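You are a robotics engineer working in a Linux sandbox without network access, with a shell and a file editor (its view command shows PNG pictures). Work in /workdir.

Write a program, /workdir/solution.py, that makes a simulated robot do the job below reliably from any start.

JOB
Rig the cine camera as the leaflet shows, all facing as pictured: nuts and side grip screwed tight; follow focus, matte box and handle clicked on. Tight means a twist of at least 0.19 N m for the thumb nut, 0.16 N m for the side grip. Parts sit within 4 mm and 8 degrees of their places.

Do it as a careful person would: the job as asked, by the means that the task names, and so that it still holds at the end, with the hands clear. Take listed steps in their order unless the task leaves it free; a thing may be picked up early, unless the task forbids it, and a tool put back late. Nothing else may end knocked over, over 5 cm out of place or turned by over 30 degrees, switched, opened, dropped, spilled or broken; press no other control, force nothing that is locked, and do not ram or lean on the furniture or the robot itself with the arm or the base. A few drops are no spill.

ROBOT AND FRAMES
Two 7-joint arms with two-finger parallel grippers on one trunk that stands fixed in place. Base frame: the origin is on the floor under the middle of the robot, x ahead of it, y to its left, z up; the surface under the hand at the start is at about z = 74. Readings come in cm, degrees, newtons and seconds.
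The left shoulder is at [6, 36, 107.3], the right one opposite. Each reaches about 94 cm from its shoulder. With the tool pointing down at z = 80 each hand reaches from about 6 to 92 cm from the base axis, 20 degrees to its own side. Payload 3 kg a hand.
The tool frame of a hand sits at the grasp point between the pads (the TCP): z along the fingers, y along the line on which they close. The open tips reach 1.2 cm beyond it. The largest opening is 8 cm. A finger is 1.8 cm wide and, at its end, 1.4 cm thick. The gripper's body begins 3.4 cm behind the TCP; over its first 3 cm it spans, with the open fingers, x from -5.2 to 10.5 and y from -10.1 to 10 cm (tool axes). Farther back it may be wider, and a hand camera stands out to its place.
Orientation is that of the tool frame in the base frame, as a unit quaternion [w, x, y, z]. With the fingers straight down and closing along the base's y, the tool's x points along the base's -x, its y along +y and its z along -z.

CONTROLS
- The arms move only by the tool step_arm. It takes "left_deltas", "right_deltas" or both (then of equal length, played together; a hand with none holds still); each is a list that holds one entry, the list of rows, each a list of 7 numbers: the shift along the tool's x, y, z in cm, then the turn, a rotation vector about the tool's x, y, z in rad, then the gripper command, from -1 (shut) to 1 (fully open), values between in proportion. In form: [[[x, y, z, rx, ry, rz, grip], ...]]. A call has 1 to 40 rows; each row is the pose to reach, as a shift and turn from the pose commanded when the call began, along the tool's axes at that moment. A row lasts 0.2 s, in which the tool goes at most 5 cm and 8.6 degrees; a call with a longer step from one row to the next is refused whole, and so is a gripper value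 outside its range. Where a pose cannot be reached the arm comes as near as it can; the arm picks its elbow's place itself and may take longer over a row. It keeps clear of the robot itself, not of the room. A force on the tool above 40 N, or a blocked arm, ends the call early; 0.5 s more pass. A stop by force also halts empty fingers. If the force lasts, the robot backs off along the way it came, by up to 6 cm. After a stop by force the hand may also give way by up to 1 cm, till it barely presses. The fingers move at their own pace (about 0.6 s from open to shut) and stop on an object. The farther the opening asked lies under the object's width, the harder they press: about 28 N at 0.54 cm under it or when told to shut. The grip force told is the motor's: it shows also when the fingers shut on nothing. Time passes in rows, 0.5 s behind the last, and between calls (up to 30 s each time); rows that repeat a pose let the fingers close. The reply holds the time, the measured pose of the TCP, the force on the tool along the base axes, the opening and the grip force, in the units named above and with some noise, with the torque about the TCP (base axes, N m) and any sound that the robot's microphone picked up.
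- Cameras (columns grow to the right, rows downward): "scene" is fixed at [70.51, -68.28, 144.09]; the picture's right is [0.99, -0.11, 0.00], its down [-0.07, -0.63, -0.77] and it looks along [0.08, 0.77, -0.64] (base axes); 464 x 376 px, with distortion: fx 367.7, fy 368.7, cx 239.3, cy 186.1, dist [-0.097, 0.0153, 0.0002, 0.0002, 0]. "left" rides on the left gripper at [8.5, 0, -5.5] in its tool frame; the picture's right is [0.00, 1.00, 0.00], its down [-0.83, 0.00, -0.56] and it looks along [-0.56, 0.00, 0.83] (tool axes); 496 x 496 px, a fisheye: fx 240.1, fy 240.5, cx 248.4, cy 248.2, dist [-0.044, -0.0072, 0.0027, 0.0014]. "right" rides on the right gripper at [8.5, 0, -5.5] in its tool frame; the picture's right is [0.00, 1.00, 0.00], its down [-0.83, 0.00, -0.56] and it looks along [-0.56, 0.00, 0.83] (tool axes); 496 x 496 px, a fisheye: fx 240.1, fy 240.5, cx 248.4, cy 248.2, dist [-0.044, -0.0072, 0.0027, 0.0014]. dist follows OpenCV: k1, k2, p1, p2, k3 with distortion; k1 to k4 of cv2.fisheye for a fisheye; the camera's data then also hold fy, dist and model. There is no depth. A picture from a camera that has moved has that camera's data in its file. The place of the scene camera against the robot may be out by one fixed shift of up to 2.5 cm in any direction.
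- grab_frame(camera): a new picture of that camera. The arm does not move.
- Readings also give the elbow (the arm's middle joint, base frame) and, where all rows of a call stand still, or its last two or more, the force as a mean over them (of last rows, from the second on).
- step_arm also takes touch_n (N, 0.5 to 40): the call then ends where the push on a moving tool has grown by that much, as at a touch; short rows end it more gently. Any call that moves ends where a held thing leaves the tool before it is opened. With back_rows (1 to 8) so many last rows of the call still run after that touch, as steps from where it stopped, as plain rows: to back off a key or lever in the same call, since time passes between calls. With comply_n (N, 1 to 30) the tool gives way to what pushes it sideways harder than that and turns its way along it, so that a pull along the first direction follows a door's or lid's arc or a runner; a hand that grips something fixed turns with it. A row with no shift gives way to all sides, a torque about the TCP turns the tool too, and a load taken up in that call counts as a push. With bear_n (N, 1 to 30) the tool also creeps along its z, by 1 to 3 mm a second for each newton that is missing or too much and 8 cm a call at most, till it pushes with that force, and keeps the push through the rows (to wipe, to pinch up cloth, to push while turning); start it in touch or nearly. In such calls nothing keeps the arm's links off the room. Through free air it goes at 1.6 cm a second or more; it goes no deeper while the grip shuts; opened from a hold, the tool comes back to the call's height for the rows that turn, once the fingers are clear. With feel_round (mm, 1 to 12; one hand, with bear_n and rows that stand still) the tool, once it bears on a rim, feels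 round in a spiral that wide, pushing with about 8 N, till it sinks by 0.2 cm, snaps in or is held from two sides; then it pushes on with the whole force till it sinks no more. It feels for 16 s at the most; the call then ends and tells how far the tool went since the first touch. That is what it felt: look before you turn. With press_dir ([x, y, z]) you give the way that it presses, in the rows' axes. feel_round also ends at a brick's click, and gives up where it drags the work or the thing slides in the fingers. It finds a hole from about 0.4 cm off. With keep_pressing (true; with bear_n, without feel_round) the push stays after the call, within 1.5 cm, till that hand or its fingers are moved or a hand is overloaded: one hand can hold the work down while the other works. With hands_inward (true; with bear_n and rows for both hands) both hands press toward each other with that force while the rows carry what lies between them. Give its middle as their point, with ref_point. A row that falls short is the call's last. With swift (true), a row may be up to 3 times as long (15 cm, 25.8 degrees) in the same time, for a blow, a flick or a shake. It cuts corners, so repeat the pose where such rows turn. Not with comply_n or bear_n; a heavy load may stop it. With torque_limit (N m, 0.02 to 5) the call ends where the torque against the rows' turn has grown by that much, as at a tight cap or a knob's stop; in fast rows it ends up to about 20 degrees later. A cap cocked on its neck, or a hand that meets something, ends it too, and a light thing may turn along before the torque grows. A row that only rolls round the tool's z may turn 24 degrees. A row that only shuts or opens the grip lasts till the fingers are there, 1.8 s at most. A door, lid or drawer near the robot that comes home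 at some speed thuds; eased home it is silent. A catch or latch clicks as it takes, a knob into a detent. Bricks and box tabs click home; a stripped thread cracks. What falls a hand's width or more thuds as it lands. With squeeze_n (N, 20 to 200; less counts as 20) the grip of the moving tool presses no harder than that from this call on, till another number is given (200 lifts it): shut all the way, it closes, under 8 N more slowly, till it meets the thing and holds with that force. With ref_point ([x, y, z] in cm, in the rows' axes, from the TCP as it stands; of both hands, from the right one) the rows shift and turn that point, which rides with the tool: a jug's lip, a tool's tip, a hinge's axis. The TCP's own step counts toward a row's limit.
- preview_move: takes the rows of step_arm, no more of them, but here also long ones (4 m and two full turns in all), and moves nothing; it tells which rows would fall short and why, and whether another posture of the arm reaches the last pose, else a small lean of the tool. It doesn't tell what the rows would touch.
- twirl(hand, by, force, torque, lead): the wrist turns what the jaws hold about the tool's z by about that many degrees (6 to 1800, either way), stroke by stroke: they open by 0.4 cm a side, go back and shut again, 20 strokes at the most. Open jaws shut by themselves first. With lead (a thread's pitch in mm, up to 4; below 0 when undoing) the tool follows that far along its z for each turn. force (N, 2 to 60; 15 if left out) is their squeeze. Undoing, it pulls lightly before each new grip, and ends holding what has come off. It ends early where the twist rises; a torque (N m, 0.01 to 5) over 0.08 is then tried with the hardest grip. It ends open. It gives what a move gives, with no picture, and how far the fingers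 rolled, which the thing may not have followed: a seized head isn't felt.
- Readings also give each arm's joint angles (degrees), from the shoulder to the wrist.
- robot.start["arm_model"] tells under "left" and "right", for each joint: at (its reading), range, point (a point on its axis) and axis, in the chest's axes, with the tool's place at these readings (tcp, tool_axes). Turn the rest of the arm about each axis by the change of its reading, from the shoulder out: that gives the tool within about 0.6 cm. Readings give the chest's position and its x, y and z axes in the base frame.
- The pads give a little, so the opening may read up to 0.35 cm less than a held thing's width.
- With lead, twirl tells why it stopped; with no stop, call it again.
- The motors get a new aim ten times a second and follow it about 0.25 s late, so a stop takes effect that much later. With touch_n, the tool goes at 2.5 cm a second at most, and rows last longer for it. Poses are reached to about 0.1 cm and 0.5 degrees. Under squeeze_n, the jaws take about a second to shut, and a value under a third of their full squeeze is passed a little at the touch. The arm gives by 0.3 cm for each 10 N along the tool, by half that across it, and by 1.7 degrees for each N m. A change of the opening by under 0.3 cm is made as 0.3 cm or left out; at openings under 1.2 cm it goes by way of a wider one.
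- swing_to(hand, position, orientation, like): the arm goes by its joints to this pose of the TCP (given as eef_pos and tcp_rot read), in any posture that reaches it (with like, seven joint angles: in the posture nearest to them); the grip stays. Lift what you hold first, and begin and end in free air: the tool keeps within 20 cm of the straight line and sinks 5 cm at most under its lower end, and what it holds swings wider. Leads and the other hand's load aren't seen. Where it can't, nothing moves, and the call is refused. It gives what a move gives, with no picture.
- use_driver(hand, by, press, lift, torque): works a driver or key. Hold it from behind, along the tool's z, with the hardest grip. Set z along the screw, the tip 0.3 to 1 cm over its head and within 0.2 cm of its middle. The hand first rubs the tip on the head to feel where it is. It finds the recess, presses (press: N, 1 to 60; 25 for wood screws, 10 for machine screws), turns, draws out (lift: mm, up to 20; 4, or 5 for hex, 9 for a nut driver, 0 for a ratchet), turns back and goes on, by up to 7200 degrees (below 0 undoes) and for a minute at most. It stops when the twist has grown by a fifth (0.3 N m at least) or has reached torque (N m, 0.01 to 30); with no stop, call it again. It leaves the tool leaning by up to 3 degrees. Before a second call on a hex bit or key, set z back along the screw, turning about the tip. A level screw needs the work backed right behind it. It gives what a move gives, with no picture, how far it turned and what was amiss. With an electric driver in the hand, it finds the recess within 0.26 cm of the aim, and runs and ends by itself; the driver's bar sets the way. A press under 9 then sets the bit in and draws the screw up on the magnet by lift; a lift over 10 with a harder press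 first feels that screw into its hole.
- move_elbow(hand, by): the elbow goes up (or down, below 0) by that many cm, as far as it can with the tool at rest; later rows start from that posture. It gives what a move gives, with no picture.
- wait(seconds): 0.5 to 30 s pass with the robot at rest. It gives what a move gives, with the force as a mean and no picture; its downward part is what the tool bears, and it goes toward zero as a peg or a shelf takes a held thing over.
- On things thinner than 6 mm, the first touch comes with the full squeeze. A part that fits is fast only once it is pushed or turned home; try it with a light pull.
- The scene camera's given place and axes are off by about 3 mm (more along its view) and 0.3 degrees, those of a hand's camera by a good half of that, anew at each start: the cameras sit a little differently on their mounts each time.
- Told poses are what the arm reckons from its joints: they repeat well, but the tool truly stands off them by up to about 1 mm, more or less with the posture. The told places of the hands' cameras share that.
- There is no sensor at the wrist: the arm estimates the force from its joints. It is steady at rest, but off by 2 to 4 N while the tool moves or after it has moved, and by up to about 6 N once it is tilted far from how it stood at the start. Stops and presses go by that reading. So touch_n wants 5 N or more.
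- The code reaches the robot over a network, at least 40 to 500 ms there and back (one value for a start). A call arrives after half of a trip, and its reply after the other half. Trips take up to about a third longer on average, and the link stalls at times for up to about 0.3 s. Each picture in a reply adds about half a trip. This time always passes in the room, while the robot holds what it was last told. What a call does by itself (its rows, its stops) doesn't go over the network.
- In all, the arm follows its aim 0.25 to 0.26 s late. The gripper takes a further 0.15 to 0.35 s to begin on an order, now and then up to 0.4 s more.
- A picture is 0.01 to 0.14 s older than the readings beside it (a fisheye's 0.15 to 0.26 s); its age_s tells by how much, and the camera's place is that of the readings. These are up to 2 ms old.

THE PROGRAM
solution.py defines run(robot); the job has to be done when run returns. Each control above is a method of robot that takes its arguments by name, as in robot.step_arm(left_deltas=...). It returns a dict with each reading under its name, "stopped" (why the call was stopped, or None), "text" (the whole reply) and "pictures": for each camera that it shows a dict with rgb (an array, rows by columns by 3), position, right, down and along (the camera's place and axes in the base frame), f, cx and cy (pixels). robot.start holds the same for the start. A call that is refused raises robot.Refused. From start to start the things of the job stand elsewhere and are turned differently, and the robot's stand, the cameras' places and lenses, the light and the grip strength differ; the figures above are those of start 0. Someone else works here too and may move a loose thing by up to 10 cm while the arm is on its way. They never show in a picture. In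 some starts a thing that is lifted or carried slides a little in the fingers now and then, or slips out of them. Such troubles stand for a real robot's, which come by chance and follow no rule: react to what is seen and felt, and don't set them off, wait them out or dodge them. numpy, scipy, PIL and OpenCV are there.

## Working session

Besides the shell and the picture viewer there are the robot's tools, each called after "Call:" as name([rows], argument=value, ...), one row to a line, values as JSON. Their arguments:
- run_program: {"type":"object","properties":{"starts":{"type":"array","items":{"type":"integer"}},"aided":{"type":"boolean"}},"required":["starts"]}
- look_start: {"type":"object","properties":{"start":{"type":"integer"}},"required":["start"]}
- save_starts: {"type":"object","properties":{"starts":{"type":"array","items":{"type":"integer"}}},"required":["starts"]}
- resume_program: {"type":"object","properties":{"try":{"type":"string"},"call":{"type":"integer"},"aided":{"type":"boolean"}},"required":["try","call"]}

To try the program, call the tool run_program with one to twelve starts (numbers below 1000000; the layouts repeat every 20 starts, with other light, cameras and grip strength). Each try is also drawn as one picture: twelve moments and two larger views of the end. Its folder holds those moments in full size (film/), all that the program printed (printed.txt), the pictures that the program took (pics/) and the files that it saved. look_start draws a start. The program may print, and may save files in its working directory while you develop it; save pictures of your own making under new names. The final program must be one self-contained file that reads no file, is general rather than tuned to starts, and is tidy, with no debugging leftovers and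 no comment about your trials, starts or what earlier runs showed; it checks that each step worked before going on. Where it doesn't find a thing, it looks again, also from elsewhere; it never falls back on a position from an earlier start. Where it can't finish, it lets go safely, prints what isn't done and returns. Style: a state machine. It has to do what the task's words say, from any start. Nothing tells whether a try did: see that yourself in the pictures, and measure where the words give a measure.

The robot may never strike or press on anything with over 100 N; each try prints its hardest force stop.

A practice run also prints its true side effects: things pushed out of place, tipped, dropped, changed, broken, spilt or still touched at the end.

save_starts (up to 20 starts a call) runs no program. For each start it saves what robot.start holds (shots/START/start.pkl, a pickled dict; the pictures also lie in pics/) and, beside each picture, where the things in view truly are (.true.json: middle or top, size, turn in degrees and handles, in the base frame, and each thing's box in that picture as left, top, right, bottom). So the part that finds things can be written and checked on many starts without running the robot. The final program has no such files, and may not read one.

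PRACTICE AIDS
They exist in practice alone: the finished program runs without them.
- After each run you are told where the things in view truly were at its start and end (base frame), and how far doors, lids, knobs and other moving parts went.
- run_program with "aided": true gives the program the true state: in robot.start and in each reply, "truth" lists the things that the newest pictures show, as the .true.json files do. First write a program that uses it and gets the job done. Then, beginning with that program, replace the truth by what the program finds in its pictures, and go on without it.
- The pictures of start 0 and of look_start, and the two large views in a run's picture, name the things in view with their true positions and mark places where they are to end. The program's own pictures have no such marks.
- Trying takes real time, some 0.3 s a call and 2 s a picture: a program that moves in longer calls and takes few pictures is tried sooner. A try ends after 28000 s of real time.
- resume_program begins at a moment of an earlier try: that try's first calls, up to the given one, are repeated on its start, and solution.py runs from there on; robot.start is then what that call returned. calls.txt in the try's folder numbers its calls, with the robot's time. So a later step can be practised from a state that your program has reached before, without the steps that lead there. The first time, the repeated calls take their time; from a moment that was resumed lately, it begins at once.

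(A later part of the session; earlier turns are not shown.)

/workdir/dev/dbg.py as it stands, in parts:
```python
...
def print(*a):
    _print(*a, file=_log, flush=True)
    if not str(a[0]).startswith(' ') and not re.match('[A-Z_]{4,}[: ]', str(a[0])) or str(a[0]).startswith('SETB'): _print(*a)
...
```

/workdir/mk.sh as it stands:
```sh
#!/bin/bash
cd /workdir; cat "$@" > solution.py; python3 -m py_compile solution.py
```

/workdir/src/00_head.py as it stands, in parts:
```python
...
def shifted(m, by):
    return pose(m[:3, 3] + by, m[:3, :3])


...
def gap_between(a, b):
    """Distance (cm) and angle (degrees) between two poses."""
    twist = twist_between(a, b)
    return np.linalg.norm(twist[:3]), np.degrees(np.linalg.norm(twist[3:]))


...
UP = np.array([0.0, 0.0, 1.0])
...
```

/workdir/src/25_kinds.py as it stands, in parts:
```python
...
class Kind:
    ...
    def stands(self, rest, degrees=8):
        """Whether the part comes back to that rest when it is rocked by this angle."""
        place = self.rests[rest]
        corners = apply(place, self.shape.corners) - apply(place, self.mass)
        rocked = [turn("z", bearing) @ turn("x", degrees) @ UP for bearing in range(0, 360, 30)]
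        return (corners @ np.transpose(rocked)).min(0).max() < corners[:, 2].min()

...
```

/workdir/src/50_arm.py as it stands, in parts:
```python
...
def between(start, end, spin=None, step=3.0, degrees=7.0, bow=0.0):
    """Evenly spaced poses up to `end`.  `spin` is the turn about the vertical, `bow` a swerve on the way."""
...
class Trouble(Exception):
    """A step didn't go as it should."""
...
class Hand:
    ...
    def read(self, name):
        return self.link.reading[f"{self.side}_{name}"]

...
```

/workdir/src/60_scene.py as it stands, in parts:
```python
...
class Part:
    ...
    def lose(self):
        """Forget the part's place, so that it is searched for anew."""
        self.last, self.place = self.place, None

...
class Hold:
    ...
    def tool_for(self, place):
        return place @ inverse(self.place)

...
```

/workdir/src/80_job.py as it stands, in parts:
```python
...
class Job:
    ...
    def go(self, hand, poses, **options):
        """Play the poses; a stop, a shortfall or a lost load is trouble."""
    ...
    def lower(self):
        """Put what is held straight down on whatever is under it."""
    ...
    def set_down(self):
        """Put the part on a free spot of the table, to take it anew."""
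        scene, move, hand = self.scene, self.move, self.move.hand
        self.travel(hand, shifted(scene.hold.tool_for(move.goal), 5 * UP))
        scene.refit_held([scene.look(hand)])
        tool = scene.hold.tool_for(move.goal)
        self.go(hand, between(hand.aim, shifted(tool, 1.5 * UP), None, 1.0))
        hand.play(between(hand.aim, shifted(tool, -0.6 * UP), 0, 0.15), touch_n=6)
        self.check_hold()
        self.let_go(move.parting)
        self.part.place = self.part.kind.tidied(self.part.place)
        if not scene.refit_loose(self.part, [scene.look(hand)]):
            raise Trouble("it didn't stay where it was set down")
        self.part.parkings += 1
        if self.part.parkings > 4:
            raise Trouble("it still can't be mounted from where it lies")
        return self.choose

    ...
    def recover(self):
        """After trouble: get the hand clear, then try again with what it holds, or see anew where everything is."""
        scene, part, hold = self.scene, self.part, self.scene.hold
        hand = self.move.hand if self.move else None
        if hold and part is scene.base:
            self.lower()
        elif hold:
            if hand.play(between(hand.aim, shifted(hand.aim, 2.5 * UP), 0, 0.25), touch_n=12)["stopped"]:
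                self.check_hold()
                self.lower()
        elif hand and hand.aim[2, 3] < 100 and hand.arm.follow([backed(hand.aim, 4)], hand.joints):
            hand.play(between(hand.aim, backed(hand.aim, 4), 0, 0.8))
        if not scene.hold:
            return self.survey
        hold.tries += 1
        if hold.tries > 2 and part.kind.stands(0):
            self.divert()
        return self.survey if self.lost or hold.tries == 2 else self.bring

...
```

```bash
cd /workdir && python3 - <<'EOF'
def sub(f,a,b):
    s=open(f).read(); assert s.count(a)==1,(f,a,s.count(a)); open(f,'w').write(s.replace(a,b))
sub('src/80_job.py','''        tool = scene.hold.tool_for(move.goal)
        self.go(hand, between(hand.aim, shifted(tool, 1.5 * UP), None, 1.0))
''','''        tool = scene.hold.tool_for(move.goal)
        if gap_between(hand.aim, tool)[1] > 20:
            self.lower()
            self.part.lose()
            raise Trouble("it has swung round in the fingers")
        self.go(hand, between(hand.aim, shifted(tool, 1.5 * UP), None, 1.0))
''')
sub('src/80_job.py','''        if hold.tries > 2 and part.kind.stands(0):
''','''        if hold.tries > (2 if part.kind.stands(0) else 4):
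''')
EOF
cat src/25_kinds.py | sed -n 1,165p; grep -h "refit_held" runs/0[2-4]*/log.txt | python3 -c "
import sys,re,numpy as np
v=[]
for l in sys.stdin:
    m=re.search(r'refit_held (.*?) \d.*moved \[(.*?)\] \[(.*?)\]',l)
    if m: v.append((np.linalg.norm(eval(m.group(3))),m.group(1)))
v.sort(); print(len(v),[(round(a),b) for a,b in v[-25:]])"
```

```text
class Pinch:
    """Where the fingers close on a part: along `axis`, on `width` cm round `centre`.

    An inside pinch enters a hollow with the fingers closer together and then spreads them.
    One that doesn't `mount` only serves to move the part about on the table.
    """

    def __init__(self, axis, centre, width, inside=False, mounts=True, price=0):
        self.axis, self.centre, self.width = np.eye(3)["xyz".index(axis)], np.array(centre, float), width
        self.inside, self.mounts, self.price = inside, mounts, price
        self.nearly_shut = width - 0.4 if inside else width + 0.3
        self.openings = [width - 0.9] if inside else [min(8.0, width + more) for more in (2.0, 1.2, 0.55)]

    def shallowness(self, tool):
        return np.linalg.norm(tool[:3, 3] - self.centre)

    def tools(self, first=0, back=0.0):
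        """The hand's poses all round the closing line from a first angle on, in the part's frame."""
        ahead = np.array([1.0, 0, 0]) if self.axis[2] else -UP
        for side, angle in itertools.product(BOTH, range(first - 180, 180, 15)):
            z = Rotation.from_rotvec(self.axis * np.radians(angle)).apply(ahead)
            yield backed(pose(self.centre, np.c_[np.cross(side * self.axis, z), side * self.axis, z]), back)


class Kind:
    """A sort of part.  `fold` counts the turns about its z that leave it the same (0: any).

    `perch` is the height of the rails on which it may lie.
    """

    def __init__(self, solids, pinches, fold=1, perch=0.0):
        self.shape, self.pinches, self.fold, self.perch = Shape(solids), pinches, fold, perch
        self.mass = np.average([solid.corners.mean(0) for solid in solids], 0,
                               [ConvexHull(solid.corners).volume for solid in solids])
        self.rests = [self.tidied(rest) for rest in self.find_rests()]
        self.grips = [(pinch, twin @ tool) for pinch in pinches for tool in pinch.tools()
                      for twin in self.twins()[:1 if fold else 6]]
        self.patterns = {}

    def spare_pinches(self):
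        """Pinches wherever two faces of the part lie opposite, dearer the farther from its weight."""
        for k in range(0 if self.fold else 1, 3):
            axis, across = np.eye(3)[k], np.arange(3) != k
            cells = Grid(self.shape.low[across] - 0.1, self.shape.high[across], 0.2).cells
            points = np.insert(cells, k, 0, axis=-1).reshape(-1, 3)
            back, front = (1e4 - cast([(self.shape, np.eye(4))], eye, unit(points - eye))[0].reshape(cells.shape[:2])
                           for eye in (-1e4 * axis, 1e4 * axis))
            flat = (back + front > 0.5) & (back + front < 7.6)
            for face in (back, front):
                flat &= face > maximum_filter(face, 7) - 0.06
            patch = uniform_filter(1.0 * flat, 7, mode="constant")
            price = 1.5 * np.linalg.norm(cells - self.mass[across], axis=-1) + 10 * (1 - patch)
            price[~flat | (patch < 0.15)] = np.inf
            while price.min() < np.inf:
                at = np.unravel_index(price.argmin(), price.shape)
                centre = np.insert(cells[at], k, (front[at] - back[at]) / 2)
                yield Pinch("xyz"[k], centre, front[at] + back[at], mounts=False, price=3 + price[at])
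                price[np.linalg.norm(cells - cells[at], axis=-1) < 0.6 + 0.1 * self.shape.radius] = np.inf

    def all_grips(self):
        """The grips and the spare ones, as far as the hand has room for them round the part."""
        spare = [(pinch, tool) for pinch in self.spare_pinches() for tool in [*pinch.tools(), *pinch.tools(7, 0.7)]]
        return [(pinch, tool) for pinch, tool in self.grips + spare if self.admits(pinch, tool)]

    def admits(self, pinch, tool):
        """Whether nothing but the pads meets the part as the fingers close."""
        return clearance(gripper(tool, pinch.nearly_shut), [(self.shape, np.eye(4))], 0.01) >= 0

    def bites(self, pinch, tool):
        """Whether the pads, drawn back as they are, still get hold of the part inside their rims."""
        across, along = np.linspace(-0.7, 0.7, 6), np.linspace(-0.25, 0.95, 6)
        pads = (itertools.product(across, [side * (pinch.width / 2 - 0.08)], along) for side in BOTH)
        return pinch.shallowness(tool) < 0.9 or pinch.shallowness(tool) < 2.2 and not pinch.inside \
            and all(self.shape.distance(apply(tool, list(pad)), 0.01) < 0 for pad in pads)

    def laid(self, down):
        """The pose in which the part touches a level top with the given side down."""
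        rot = Rotation.align_vectors([-UP], [down])[0].as_matrix()
        span = self.shape.corners @ rot.T
        return pose(-np.r_[(span.min(0) + span.max(0))[:2] / 2, span[:, 2].min()], rot)

    def find_rests(self):
        """The poses in which the part lies steadily on a level top, the upright one first."""
        hull = ConvexHull(self.shape.corners)
        depths = -hull.equations @ np.r_[self.mass, 1]
        downs = [-UP]
        for k in np.argsort(depths):
            down = hull.equations[k, :3]
            steady = depths[k] <= depths[hull.equations[:, :3] @ down > 0.97].min() + 1e-6
            inside = (hull.equations @ np.r_[self.mass + (depths[k] - 1e-3) * down, 1] < 0).all()
            if steady and inside and not any(self.alike(down, other, 23) for other in downs):
                downs.append(down)
        return [self.laid(down) for down in downs]

    def tumbles(self):
        """The rests, and poses all round in which the part might lean on other things."""
        downs = [-rest[2, :3] for rest in self.rests]
        for down in unit(np.random.default_rng(0).normal(size=(600, 3))):
            if not any(self.alike(down, other, 17) for other in downs):
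                downs.append(down)
        return [self.laid(down) for down in downs]

    def alike(self, one, other, degrees):
        """Whether two directions in the part's frame are the same to it, within that angle."""
        if not self.fold:
            return abs(np.arccos(np.clip(one[2], -1, 1)) - np.arccos(np.clip(other[2], -1, 1))) < np.radians(degrees)
        return max(one @ other, one * (-1, -1, 1) @ other if self.fold == 2 else 0) > np.cos(np.radians(degrees))

    def twins(self):
        """The turns that leave the part the same."""
        return [pose(rot=turn("z", angle)) for angle in range(0, 360, 360 // (self.fold or 12))]

    def lookalikes(self, place):
        """Half turns of a part that might pass for it: back to front, or right way up."""
        if place[2, 2] < -0.8:
            return [place @ pose(self.mass, turn(axis, 180)) @ pose(-self.mass) for axis in "xy"[:1 + (self.fold == 1)]]
        centre = self.shape.centre
        return [place @ pose(centre, turn("z", 180)) @ pose(-centre)] if self.fold == 1 and place[2, 2] > 0.9 else []

    def stands(self, rest, degrees=8):
        """Whether the part comes back to that rest when it is rocked by this angle."""
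        place = self.rests[rest]
        corners = apply(place, self.shape.corners) - apply(place, self.mass)
        rocked = [turn("z", bearing) @ turn("x", degrees) @ UP for bearing in range(0, 360, 30)]
        return (corners @ np.transpose(rocked)).min(0).max() < corners[:, 2].min()

    def straightened(self, place):
        rot = turn("z", heading(place) if self.fold else 0)
        return pose(apply(place, self.shape.centre) - rot @ self.shape.centre, rot)

    def tidied(self, place):
        """The pose with a round part's y laid level, and a part that nearly stands stood straight."""
        if tilt(place) < 2 + 11 / self.shape.radius and not self.perch:
            return self.straightened(place)
        if self.fold or tilt(place) > 170:
            return place
        return place @ pose(rot=turn("z", np.degrees(np.arctan2(place[2, 1], place[2, 0]))))


def aside(axis, centre, width):
    return Pinch(axis, centre, width, mounts=False)


BASE = Kind(rod_base(), [Pinch("x", (2.45, 0, 5.25), 5.25, inside=True), aside("y", (10.6, 0, 5.4), 6.28)]
            + [aside("y", (-9.77, side * 3, 2.7), 1.46) for side in BOTH])
del BASE.rests[1:]
FOCUS = Kind(follow_focus(), [Pinch("x", (0, 0, 2.0), 1.76), aside("y", (0, -5.13, 3.9), 5.2)])
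GRIP = Kind(side_grip(), [Pinch("y", (0, 0, 7.3), 3.0)], fold=0)
POST = Kind(cage_post(), [Pinch("y", (0, 0, 6.3), 1.56)], fold=0)
del POST.rests[2:]
CAMERA = Kind(cine_camera(), [Pinch("y", (-1.5, 0, 5.8), 5.5), Pinch("y", (-1.5, 0, 6.7), 5.5, price=8)])
MATTE = Kind(matte_box(), [Pinch("y", (0.88, 0, 10.3), 3.9, inside=True),
                           Pinch("y", (1.1, 0, 10.6), 3.9, inside=True, price=8)])
TEAL_FILTER, ORANGE_FILTER = (Kind(filter_frame(paint), [Pinch("y", (0, 0, 9.6), 2.55)], fold=2)
                              for paint in (TEAL, ORANGE))
PLATE = Kind(top_plate(), [Pinch("x", (0, 0, 1.25), 6.98), Pinch("x", (2.1, 0, 2.08), 1.0, price=8)], perch=0.9)
NUT = Kind(thumb_nut(), [Pinch("y", (0, 0, 1.85), 2.5), aside("y", (0, 0, 0.9), 2.5)], fold=0)
MIC = Kind(microphone(), [Pinch("y", (0.15, 0, 2.8), 2.18)])
BATTERY = Kind(battery(), [Pinch("y", (0, 0, 6.0), 5.36), Pinch("x", (0, 0, 6.0), 3.76)], fold=2)
HANDLE = Kind(top_handle(), [Pinch("y", (0, 0, 4.0), 2.1), Pinch("y", (0, 0, 4.8), 2.1, price=5),
                             Pinch("x", (0, 0, 6.29), 1.0, price=10)])
MONITOR = Kind(field_monitor(), [Pinch("x", (0, 0, 6.0), 1.56)])
2309 [(2, 'microphone'), (2, 'cage post'), (2, 'microphone'), (3, 'top handle'), (3, 'top handle'), (3, 'follow focus'), (3, 'cage post'), (3, 'cage post'), (3, 'side grip'), (3, 'top handle'), (3, 'microphone'), (3, 'field monitor'), (3, 'cage post'), (4, 'cine camera'), (4, 'follow focus'), (4, 'top plate'), (4, 'cine camera'), (4, 'follow focus'), (5, 'follow focus'), (5, 'teal filter'), (6, 'microphone'), (6, 'cage post'), (7, 'field monitor'), (10, 'field monitor'), (36, 'teal filter')]
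```

```bash
cd /workdir && export OMP_NUM_THREADS=1 OPENBLAS_NUM_THREADS=1 && ./mk.sh src/*.py && python3 dev/unused.py; awk 'length>120' solution.py; cp solution.py dev/final_v3.py; diff dev/final_v2.py solution.py | grep -c '^[<>]'; grep -n "open(\|pickle\|truth\|DBG" solution.py; head -30 solution.py
```

```text
attrs never read set()
methods never used set()
names never read {'STEP', 'MOUNT', 'CELL', 'PAD', 'TRIES', '_'}
imports []
levels {'points'}
tally {'levels'}
weights {'others'}
88
"""Rig the cine camera as the leaflet shows.

Every part is a small 3-D model.  The models are fitted to the edges in the hand
cameras' pictures, on the table and in the fingers, and a state machine takes
the parts through the leaflet's steps.  Lengths are cm; a pose is a 4x4 matrix.
"""
import contextlib
import copy
import functools
import itertools
import re

import cv2
import numpy as np
from scipy.ndimage import binary_fill_holes, distance_transform_edt, maximum_filter, uniform_filter
from scipy.spatial import ConvexHull
from scipy.spatial.transform import Rotation


# ---------------------------------------------------------------- geometry

def unit(v):
    v = np.asarray(v, float)
    return v / (np.linalg.norm(v, axis=-1, keepdims=True) + 1e-12)


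def turn(axis, degrees):
    return Rotation.from_euler(axis, degrees, degrees=True).as_matrix()
```

Call:
run_program(starts=[70,71,72,73,74,75,76,77,78,79])

```text
start 70: the program ran to its end; ended at 1110 s after 498 calls; force stops 0; side effects: none; picture: runs/049_start70/film.png
truly, at the start (base frame, cm): rod base middle [72.9, 8.8, 80.5], turned 94.0 degrees; cine camera middle [79.8, 36.0, 77.9], turned -85.0 degrees; orange filter frame middle [63.6, 42.8, 79.6], turned -85.0 degrees; teal filter frame middle [63.3, 47.3, 79.6], turned -85.0 degrees; brick battery middle [68.7, 30.9, 78.0], turned -85.0 degrees; top plate middle [66.7, -28.3, 76.1], turned -89.0 degrees; cage post middle [72.2, -11.1, 78.0], turned -89.0 degrees; cage post middle [72.3, -16.1, 78.0], turned -89.0 degrees; camera microphone middle [77.9, -17.6, 76.4], turned -89.0 degrees; field monitor middle [80.6, -26.9, 78.0], turned -89.0 degrees; follow focus middle [65.2, 36.4, 77.0], turned -85.0 degrees; matte box middle [76.7, 48.2, 79.7], turned -85.0 degrees; thumb nut middle [62.2, -11.3, 75.1], turned 91.0 degrees; thumb nut middle [62.3, -16.8, 75.1], turned 91.0 degrees; side grip middle [67.3, -13.7, 78.8], turned 91.0 degrees; top handle middle [83.3, -12.9, 77.4], turned -89.0 degrees
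truly, at the end (base frame, cm): rod base middle [61.6, 9.8, 80.5], turned -80.0 degrees; cine camera middle [63.4, 10.6, 81.5], turned -80.0 degrees; orange filter frame middle [61.6, 20.8, 83.8], turned -80.0 degrees; teal filter frame middle [61.9, 19.0, 83.8], turned -80.0 degrees; brick battery middle [65.2, -0.2, 81.6], turned -81.0 degrees; top plate middle [63.9, 7.6, 86.1], turned -80.0 degrees; cage post middle [60.0, 4.8, 81.6], turned -79.0 degrees; cage post middle [68.4, 6.2, 81.6], turned -56.0 degrees; camera microphone middle [67.4, 10.9, 88.0], turned -80.0 degrees; field monitor middle [64.2, 5.6, 94.6], turned -81.0 degrees; follow focus middle [61.0, 14.7, 78.6], turned -80.0 degrees; matte box middle [61.6, 20.7, 81.3], turned -80.0 degrees; thumb nut middle [68.3, 6.3, 86.7], turned 6.0 degrees; thumb nut middle [60.1, 4.8, 86.7], turned 66.0 degrees; side grip middle [57.9, -1.8, 79.4], turned 101.0 degrees; top handle middle [63.8, 8.5, 89.0], turned -81.0 degrees
The camera is rigged.

start 71: the program ran to its end; ended at 1111 s after 504 calls; force stops 0; side effects: none; picture: runs/049_start71/film.png
truly, at the start (base frame, cm): rod base middle [56.9, -2.7, 80.5], turned 154.0 degrees; cine camera middle [65.5, 20.9, 77.9], turned -91.0 degrees; orange filter frame middle [50.2, 29.4, 79.6], turned -91.0 degrees; teal filter frame middle [50.3, 33.9, 79.6], turned -91.0 degrees; brick battery middle [54.0, 17.0, 78.0], turned -91.0 degrees; top plate middle [50.0, -48.6, 75.8], turned 123.0 degrees; cage post middle [56.5, -27.0, 78.0], turned -90.0 degrees; cage post middle [56.5, -32.0, 78.0], turned -90.0 degrees; camera microphone middle [62.0, -33.6, 76.4], turned -90.0 degrees; field monitor middle [64.5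, -43.0, 78.0], turned -90.0 degrees; follow focus middle [51.0, 22.9, 77.0], turned -91.0 degrees; matte box middle [63.8, 33.5, 79.7], turned -91.0 degrees; thumb nut middle [46.5, -27.0, 75.1], turned 90.0 degrees; thumb nut middle [46.5, -32.5, 75.1], turned 90.0 degrees; side grip middle [51.5, -29.5, 78.8], turned 90.0 degrees; top handle middle [67.5, -29.0, 77.4], turned -90.0 degrees
truly, at the end (base frame, cm): rod base middle [52.4, -5.9, 80.5], turned -90.0 degrees; cine camera middle [54.2, -5.5, 81.5], turned -90.0 degrees; orange filter frame middle [54.3, 4.9, 83.8], turned -90.0 degrees; teal filter frame middle [54.2, 3.1, 83.8], turned -90.0 degrees; brick battery middle [54.2, -16.4, 81.6], turned -90.0 degrees; top plate middle [54.3, -8.5, 86.1], turned -90.0 degrees; cage post middle [50.0, -10.6, 81.6], turned -90.0 degrees; cage post middle [58.4, -10.6, 81.6], turned -67.0 degrees; camera microphone middle [58.3, -5.9, 88.0], turned -90.0 degrees; field monitor middle [54.3, -10.6, 94.6], turned -90.0 degrees; follow focus middle [52.7, -1.0, 78.6], turned -90.0 degrees; matte box middle [54.2, 4.8, 81.3], turned -90.0 degrees; thumb nut middle [50.0, -10.6, 86.7], turned 17.0 degrees; thumb nut middle [58.4, -10.6, 86.7], turned 91.0 degrees; side grip middle [46.7, -16.7, 79.4], turned 90.0 degrees; top handle middle [54.3, -7.6, 89.0], turned -90.0 degrees
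The camera is rigged.

start 72: the program ran to its end; ended at 1361 s after 601 calls; force stops 0; side effects: none; picture: runs/049_start72/film.png
truly, at the start (base frame, cm): rod base middle [66.1, -6.2, 80.5], turned 8.0 degrees; cine camera middle [74.1, 21.0, 77.9], turned -89.0 degrees; orange filter frame middle [58.4, 28.9, 79.6], turned -89.0 degrees; teal filter frame middle [58.3, 33.4, 79.6], turned -89.0 degrees; brick battery middle [62.7, 16.7, 78.0], turned -89.0 degrees; top plate middle [60.4, -49.0, 75.7], turned -71.0 degrees; cage post middle [66.5, -27.0, 78.0], turned -90.0 degrees; cage post middle [66.5, -32.0, 78.0], turned -90.0 degrees; camera microphone middle [72.0, -33.6, 76.4], turned -90.0 degrees; field monitor middle [74.5, -43.0, 78.0], turned -90.0 degrees; follow focus middle [59.5, 22.4, 77.0], turned -89.0 degrees; matte box middle [67.5, 44.0, 76.6], turned -80.0 degrees; thumb nut middle [56.5, -27.0, 75.1], turned 90.0 degrees; thumb nut middle [56.5, -32.5, 75.1], turned 90.0 degrees; side grip middle [61.5, -29.5, 78.8], turned 90.0 degrees; top handle middle [77.5, -29.0, 77.4], turned -90.0 degrees
truly, at the end (base frame, cm): rod base middle [58.7, -3.3, 80.5], turned -90.0 degrees; cine camera middle [60.5, -2.9, 81.5], turned -90.0 degrees; orange filter frame middle [60.6, 7.5, 83.9], turned -90.0 degrees; teal filter frame middle [60.6, 5.8, 83.9], turned -90.0 degrees; brick battery middle [60.6, -13.8, 81.6], turned -90.0 degrees; top plate middle [60.6, -5.9, 86.1], turned -90.0 degrees; cage post middle [56.3, -7.9, 81.6], turned -90.0 degrees; cage post middle [64.7, -8.0, 81.6], turned -65.0 degrees; camera microphone middle [64.6, -3.4, 88.0], turned -90.0 degrees; field monitor middle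 [60.5, -8.0, 94.6], turned -90.0 degrees; follow focus middle [59.0, 1.6, 78.6], turned -90.0 degrees; matte box middle [60.6, 7.5, 81.4], turned -90.0 degrees; thumb nut middle [64.7, -8.0, 86.7], turned 50.0 degrees; thumb nut middle [56.3, -8.0, 86.7], turned 32.0 degrees; side grip middle [53.0, -14.0, 79.4], turned 90.0 degrees; top handle middle [60.6, -5.1, 89.0], turned -90.0 degrees
follow focus: it slipped out of the fingers
battery: it slipped out of the fingers
The camera is rigged.

start 73: the program ran to its end; ended at 1169 s after 589 calls; force stops 0; side effects: none; picture: runs/049_start73/film.png
truly, at the start (base frame, cm): rod base middle [56.8, -4.3, 80.5], turned 42.0 degrees; cine camera middle [70.5, 21.3, 77.9], turned -90.0 degrees; orange filter frame middle [55.0, 29.5, 79.6], turned -90.0 degrees; teal filter frame middle [55.0, 34.0, 79.6], turned -90.0 degrees; brick battery middle [59.0, 17.2, 78.0], turned -90.0 degrees; top plate middle [54.7, -48.4, 75.8], turned -123.0 degrees; cage post middle [61.5, -27.0, 78.0], turned -90.0 degrees; cage post middle [61.5, -32.0, 78.0], turned -90.0 degrees; camera microphone middle [67.0, -33.6, 76.4], turned -90.0 degrees; field monitor middle [69.5, -43.0, 78.0], turned -90.0 degrees; follow focus middle [55.9, 23.0, 77.0], turned -90.0 degrees; matte box middle [72.9, 33.2, 79.7], turned -78.0 degrees; thumb nut middle [51.5, -27.0, 75.1], turned 90.0 degrees; thumb nut middle [51.5, -32.5, 75.1], turned 90.0 degrees; side grip middle [56.5, -29.5, 78.8], turned 90.0 degrees; top handle middle [72.5, -29.0, 77.4], turned -90.0 degrees
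truly, at the end (base frame, cm): rod base middle [53.8, -4.6, 80.5], turned -90.0 degrees; cine camera middle [55.7, -4.2, 81.5], turned -91.0 degrees; orange filter frame middle [55.6, 6.2, 83.8], turned -90.0 degrees; teal filter frame middle [55.7, 4.4, 83.8], turned -91.0 degrees; brick battery middle [55.6, -15.0, 81.6], turned -91.0 degrees; top plate middle [55.7, -7.1, 86.1], turned -90.0 degrees; cage post middle [59.8, -9.3, 81.6], turned -68.0 degrees; cage post middle [51.4, -9.2, 81.6], turned -91.0 degrees; camera microphone middle [59.7, -4.5, 88.0], turned -90.0 degrees; field monitor middle [55.6, -9.3, 94.6], turned -90.0 degrees; follow focus middle [54.1, 0.3, 78.6], turned -90.0 degrees; matte box middle [55.7, 6.1, 81.3], turned -90.0 degrees; thumb nut middle [59.8, -9.3, 86.7], turned 116.0 degrees; thumb nut middle [51.4, -9.3, 86.7], turned 42.0 degrees; side grip middle [48.1, -15.4, 79.4], turned 85.0 degrees; top handle middle [55.7, -6.3, 89.0], turned -90.0 degrees
follow focus: it slipped out of the fingers
cine camera: it slipped out of the fingers
The camera is rigged.

start 74: the program ran to its end; ended at 1226 s after 499 calls; force stops 0; side effects: none; picture: runs/049_start74/film.png
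truly, at the start (base frame, cm): rod base middle [55.6, -4.5, 80.5], turned 82.0 degrees; cine camera middle [65.5, 21.3, 77.9], turned -90.0 degrees; orange filter frame middle [50.0, 29.5, 79.6], turned -90.0 degrees; teal filter frame middle [50.0, 34.0, 79.6], turned -90.0 degrees; brick battery middle [54.0, 17.2, 78.0], turned -90.0 degrees; top plate middle [50.5, -46.3, 76.0], turned -73.0 degrees; cage post middle [56.5, -27.0, 78.0], turned -90.0 degrees; cage post middle [56.5, -32.0, 78.0], turned -90.0 degrees; camera microphone middle [62.0, -33.6, 76.4], turned -90.0 degrees; field monitor middle [64.5, -43.0, 78.0], turned -90.0 degrees; follow focus middle [50.9, 23.0, 77.0], turned -90.0 degrees; matte box middle [63.0, 33.2, 79.7], turned 83.0 degrees; thumb nut middle [46.5, -27.0, 75.1], turned 90.0 degrees; thumb nut middle [46.5, -32.5, 75.1], turned 90.0 degrees; side grip middle [51.5, -29.5, 78.8], turned 90.0 degrees; top handle middle [67.5, -29.0, 77.4], turned -90.0 degrees
truly, at the end (base frame, cm): rod base middle [52.3, -6.0, 80.5], turned -90.0 degrees; cine camera middle [54.2, -5.6, 81.5], turned -90.0 degrees; orange filter frame middle [54.2, 4.8, 83.8], turned -89.0 degrees; teal filter frame middle [54.3, 3.0, 83.8], turned -89.0 degrees; brick battery middle [54.2, -16.4, 81.6], turned -91.0 degrees; top plate middle [54.1, -8.6, 86.1], turned -90.0 degrees; cage post middle [50.0, -10.7, 81.6], turned -91.0 degrees; cage post middle [58.3, -10.7, 81.6], turned -64.0 degrees; camera microphone middle [58.2, -6.0, 88.0], turned -90.0 degrees; field monitor middle [54.1, -10.7, 94.6], turned -89.0 degrees; follow focus middle [52.6, -1.0, 78.6], turned -90.0 degrees; matte box middle [54.2, 4.7, 81.3], turned -89.0 degrees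; thumb nut middle [58.4, -10.7, 86.7], turned 77.0 degrees; thumb nut middle [50.0, -10.6, 86.7], turned 47.0 degrees; side grip middle [46.6, -16.7, 79.4], turned 90.0 degrees; top handle middle [54.1, -7.7, 89.0], turned -90.0 degrees
The camera is rigged.

start 75: the program ran to its end; ended at 1305 s after 531 calls; force stops 0; side effects: none; picture: runs/049_start75/film.png
truly, at the start (base frame, cm): rod base middle [75.0, 2.0, 80.5], turned -19.0 degrees; cine camera middle [75.4, 28.0, 77.9], turned 158.0 degrees; orange filter frame middle [58.8, 34.2, 79.6], turned -94.0 degrees; teal filter frame middle [59.1, 38.7, 79.6], turned -94.0 degrees; brick battery middle [61.8, 21.7, 78.0], turned -94.0 degrees; top plate middle [60.7, -35.0, 76.1], turned 88.0 degrees; cage post middle [66.6, -19.1, 78.0], turned -87.0 degrees; cage post middle [66.8, -24.1, 78.0], turned -87.0 degrees; camera microphone middle [72.4, -25.4, 76.4], turned -87.0 degrees; field monitor middle [75.3, -34.7, 78.0], turned -87.0 degrees; follow focus middle [59.2, 27.7, 77.0], turned -94.0 degrees; matte box middle [72.6, 37.5, 79.7], turned -94.0 degrees; thumb nut middle [56.6, -19.5, 75.1], turned 93.0 degrees; thumb nut middle [56.9, -25.0, 75.1], turned 93.0 degrees; side grip middle [61.7, -21.8, 78.8], turned 93.0 degrees; top handle middle [77.7, -20.7, 77.4], turned -87.0 degrees
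truly, at the end (base frame, cm): rod base middle [58.7, 1.7, 80.5], turned -91.0 degrees; cine camera middle [60.6, 2.1, 81.5], turned -91.0 degrees; orange filter frame middle [60.7, 12.5, 83.8], turned -91.0 degrees; teal filter frame middle [60.7, 10.7, 83.8], turned -91.0 degrees; brick battery middle [60.5, -8.8, 81.6], turned -91.0 degrees; top plate middle [60.6, -1.0, 86.1], turned -91.0 degrees; cage post middle [64.8, -3.1, 81.6], turned -59.0 degrees; cage post middle [56.3, -2.9, 81.6], turned -88.0 degrees; camera microphone middle [64.6, 1.6, 88.0], turned -91.0 degrees; field monitor middle [60.5, -3.1, 94.6], turned -91.0 degrees; follow focus middle [59.1, 6.6, 78.6], turned -91.0 degrees; matte box middle [60.7, 12.4, 81.3], turned -91.0 degrees; thumb nut middle [64.7, -3.0, 86.7], turned 85.0 degrees; thumb nut middle [56.3, -3.0, 86.7], turned 56.0 degrees; side grip middle [53.0, -9.0, 79.4], turned 92.0 degrees; top handle middle [60.6, -0.1, 89.0], turned -91.0 degrees
The camera is rigged.

start 76: the program ran to its end; ended at 1059 s after 499 calls; force stops 0; side effects: none; picture: runs/049_start76/film.png
truly, at the start (base frame, cm): rod base middle [65.9, 7.1, 80.5], turned -93.0 degrees; cine camera middle [65.5, 31.3, 77.9], turned -90.0 degrees; orange filter frame middle [50.0, 39.5, 79.6], turned -90.0 degrees; teal filter frame middle [50.0, 44.0, 79.6], turned -90.0 degrees; brick battery middle [54.0, 27.2, 78.0], turned -90.0 degrees; top plate middle [54.7, -33.6, 76.1], turned -138.0 degrees; cage post middle [58.1, -16.2, 78.0], turned -88.0 degrees; cage post middle [58.2, -21.2, 78.0], turned -88.0 degrees; camera microphone middle [63.8, -22.6, 76.4], turned -88.0 degrees; field monitor middle [66.6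, -31.9, 78.0], turned -88.0 degrees; follow focus middle [50.9, 33.0, 77.0], turned -90.0 degrees; matte box middle [63.5, 43.8, 79.7], turned -90.0 degrees; thumb nut middle [48.1, -16.5, 75.1], turned 92.0 degrees; thumb nut middle [48.3, -22.0, 75.1], turned 92.0 degrees; side grip middle [53.1, -18.8, 78.8], turned 92.0 degrees; top handle middle [69.1, -17.8, 77.4], turned -88.0 degrees
truly, at the end (base frame, cm): rod base middle [52.6, 4.4, 80.5], turned -91.0 degrees; cine camera middle [54.4, 4.9, 81.5], turned -91.0 degrees; orange filter frame middle [54.5, 15.3, 83.8], turned -90.0 degrees; teal filter frame middle [54.5, 13.5, 83.8], turned -91.0 degrees; brick battery middle [54.3, -6.0, 81.6], turned -91.0 degrees; top plate middle [54.4, 1.8, 86.1], turned -91.0 degrees; cage post middle [50.2, -0.2, 81.6], turned -88.0 degrees; cage post middle [58.6, -0.3, 81.6], turned -65.0 degrees; camera microphone middle [58.5, 4.3, 88.0], turned -90.0 degrees; field monitor middle [54.4, -0.3, 94.6], turned -91.0 degrees; follow focus middle [53.0, 9.4, 78.6], turned -91.0 degrees; matte box middle [54.6, 15.2, 81.3], turned -91.0 degrees; thumb nut middle [58.6, -0.3, 86.7], turned 89.0 degrees; thumb nut middle [50.2, -0.2, 86.7], turned 72.0 degrees; side grip middle [46.8, -6.2, 79.4], turned 92.0 degrees; top handle middle [54.4, 2.6, 89.0], turned -91.0 degrees
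The camera is rigged.

start 77: the program ran to its end; ended at 1166 s after 519 calls; force stops 0; side effects: none; picture: runs/049_start77/film.png
truly, at the start (base frame, cm): rod base middle [58.9, 10.0, 80.5], turned -56.0 degrees; cine camera middle [65.5, 36.3, 77.9], turned -90.0 degrees; orange filter frame middle [50.0, 44.5, 79.6], turned -90.0 degrees; teal filter frame middle [50.0, 49.0, 79.6], turned -90.0 degrees; brick battery middle [54.0, 32.2, 78.0], turned -90.0 degrees; top plate middle [51.9, -32.1, 75.9], turned 113.0 degrees; cage post middle [57.5, -11.1, 78.0], turned -89.0 degrees; cage post middle [57.6, -16.1, 78.0], turned -89.0 degrees; camera microphone middle [63.1, -17.5, 76.4], turned -89.0 degrees; field monitor middle [65.9, -26.8, 78.0], turned -89.0 degrees; follow focus middle [50.9, 38.0, 77.0], turned -90.0 degrees; matte box middle [63.5, 48.8, 79.7], turned -90.0 degrees; thumb nut middle [47.5, -11.3, 75.1], turned 91.0 degrees; thumb nut middle [47.6, -16.8, 75.1], turned 91.0 degrees; side grip middle [52.5, -13.7, 78.8], turned 91.0 degrees; top handle middle [68.5, -12.8, 77.4], turned -89.0 degrees
truly, at the end (base frame, cm): rod base middle [51.6, 9.4, 80.5], turned -90.0 degrees; cine camera middle [53.5, 9.8, 81.5], turned -90.0 degrees; orange filter frame middle [53.6, 20.2, 83.8], turned -90.0 degrees; teal filter frame middle [53.5, 18.5, 83.8], turned -90.0 degrees; brick battery middle [53.4, -1.1, 81.6], turned -91.0 degrees; top plate middle [53.4, 6.8, 86.1], turned -90.0 degrees; cage post middle [57.6, 4.7, 81.6], turned -60.0 degrees; cage post middle [49.2, 4.8, 81.6], turned -88.0 degrees; camera microphone middle [57.4, 9.5, 88.0], turned -90.0 degrees; field monitor middle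 [53.4, 4.7, 94.6], turned -89.0 degrees; follow focus middle [51.9, 14.4, 78.6], turned -90.0 degrees; matte box middle [53.5, 20.2, 81.3], turned -90.0 degrees; thumb nut middle [57.6, 4.7, 86.7], turned 121.0 degrees; thumb nut middle [49.2, 4.8, 86.7], turned 61.0 degrees; side grip middle [45.9, -1.3, 79.4], turned 91.0 degrees; top handle middle [53.3, 7.7, 89.0], turned -89.0 degrees
The camera is rigged.

start 78: the program ran to its end; ended at 1056 s after 520 calls; force stops 0; side effects: none; picture: runs/049_start78/film.png
truly, at the start (base frame, cm): rod base middle [81.5, 11.0, 80.5], turned 105.0 degrees; cine camera middle [75.6, 37.3, 77.9], turned -170.0 degrees; orange filter frame middle [60.0, 44.5, 79.6], turned -90.0 degrees; teal filter frame middle [60.0, 49.0, 79.6], turned -90.0 degrees; brick battery middle [64.0, 32.2, 78.0], turned -90.0 degrees; top plate middle [61.9, -27.3, 76.1], turned 101.0 degrees; cage post middle [67.3, -11.2, 78.0], turned -90.0 degrees; cage post middle [67.3, -16.2, 78.0], turned -90.0 degrees; camera microphone middle [72.8, -17.8, 76.4], turned -90.0 degrees; field monitor middle [75.4, -27.2, 78.0], turned -90.0 degrees; follow focus middle [59.1, 40.2, 76.0], turned -10.0 degrees; matte box middle [73.5, 48.8, 79.7], turned -90.0 degrees; thumb nut middle [57.3, -11.3, 75.1], turned 90.0 degrees; thumb nut middle [57.3, -16.8, 75.1], turned 90.0 degrees; side grip middle [62.3, -13.7, 78.8], turned 90.0 degrees; top handle middle [78.3, -13.2, 77.4], turned -90.0 degrees
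truly, at the end (base frame, cm): rod base middle [56.7, 9.7, 80.5], turned -80.0 degrees; cine camera middle [58.4, 10.5, 81.5], turned -80.0 degrees; orange filter frame middle [56.7, 20.7, 83.8], turned -80.0 degrees; teal filter frame middle [57.0, 18.9, 83.8], turned -80.0 degrees; brick battery middle [60.3, -0.3, 81.6], turned -80.0 degrees; top plate middle [58.9, 7.4, 86.1], turned -80.0 degrees; cage post middle [63.4, 6.1, 81.6], turned -55.0 degrees; cage post middle [55.2, 4.7, 81.6], turned -79.0 degrees; camera microphone middle [62.5, 10.7, 88.0], turned -80.0 degrees; field monitor middle [59.3, 5.4, 94.6], turned -79.0 degrees; follow focus middle [56.1, 14.6, 78.6], turned -80.0 degrees; matte box middle [56.6, 20.6, 81.3], turned -80.0 degrees; thumb nut middle [55.2, 4.7, 86.7], turned 9.0 degrees; thumb nut middle [63.5, 6.1, 86.7], turned 82.0 degrees; side grip middle [53.0, -1.9, 79.4], turned 101.0 degrees; top handle middle [58.8, 8.3, 89.0], turned -79.0 degrees
The camera is rigged.

start 79: the program ran to its end; ended at 1080 s after 513 calls; force stops 0; side effects: none; picture: runs/049_start79/film.png
truly, at the start (base frame, cm): rod base middle [68.1, 0.5, 80.5], turned 98.0 degrees; cine camera middle [65.5, 26.3, 77.9], turned -90.0 degrees; orange filter frame middle [50.0, 34.5, 79.6], turned -90.0 degrees; teal filter frame middle [50.0, 39.0, 79.6], turned -90.0 degrees; brick battery middle [54.0, 22.2, 78.0], turned -90.0 degrees; top plate middle [51.1, -40.5, 76.1], turned -21.0 degrees; cage post middle [54.7, -21.1, 78.0], turned -84.0 degrees; cage post middle [55.2, -26.0, 78.0], turned -84.0 degrees; camera microphone middle [60.8, -27.1, 76.4], turned -84.0 degrees; field monitor middle [64.3,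 -36.2, 78.0], turned -84.0 degrees; follow focus middle [50.9, 28.0, 77.0], turned -90.0 degrees; matte box middle [63.5, 38.8, 79.7], turned -90.0 degrees; thumb nut middle [44.8, -22.0, 75.1], turned 96.0 degrees; thumb nut middle [45.3, -27.5, 75.1], turned 96.0 degrees; side grip middle [50.0, -24.0, 78.8], turned 96.0 degrees; top handle middle [65.9, -22.0, 77.4], turned -84.0 degrees
truly, at the end (base frame, cm): rod base middle [52.4, 0.2, 80.5], turned -90.0 degrees; cine camera middle [54.3, 0.7, 81.5], turned -91.0 degrees; orange filter frame middle [54.3, 11.0, 83.8], turned -91.0 degrees; teal filter frame middle [54.3, 9.3, 83.8], turned -91.0 degrees; brick battery middle [54.2, -10.2, 81.6], turned -91.0 degrees; top plate middle [54.3, -2.4, 86.1], turned -90.0 degrees; cage post middle [58.4, -4.5, 81.6], turned -56.0 degrees; cage post middle [50.0, -4.4, 81.6], turned -84.0 degrees; camera microphone middle [58.3, 0.2, 88.0], turned -90.0 degrees; field monitor middle [54.2, -4.5, 94.6], turned -90.0 degrees; follow focus middle [52.7, 5.2, 78.6], turned -90.0 degrees; matte box middle [54.3, 11.0, 81.3], turned -91.0 degrees; thumb nut middle [50.0, -4.4, 86.7], turned 2.0 degrees; thumb nut middle [58.4, -4.4, 86.7], turned 90.0 degrees; side grip middle [46.7, -10.5, 79.4], turned 96.0 degrees; top handle middle [54.3, -1.5, 89.0], turned -90.0 degrees
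The camera is rigged.
```

```bash
cd /workdir && cmp solution.py dev/final_v3.py && echo same && wc solution.py && ls runs | tail -12
```

```text
same
  2355  13878 117767 solution.py
048_start252
048_start293
049_start70
049_start71
049_start72
049_start73
049_start74
049_start75
049_start76
049_start77
049_start78
049_start79
```

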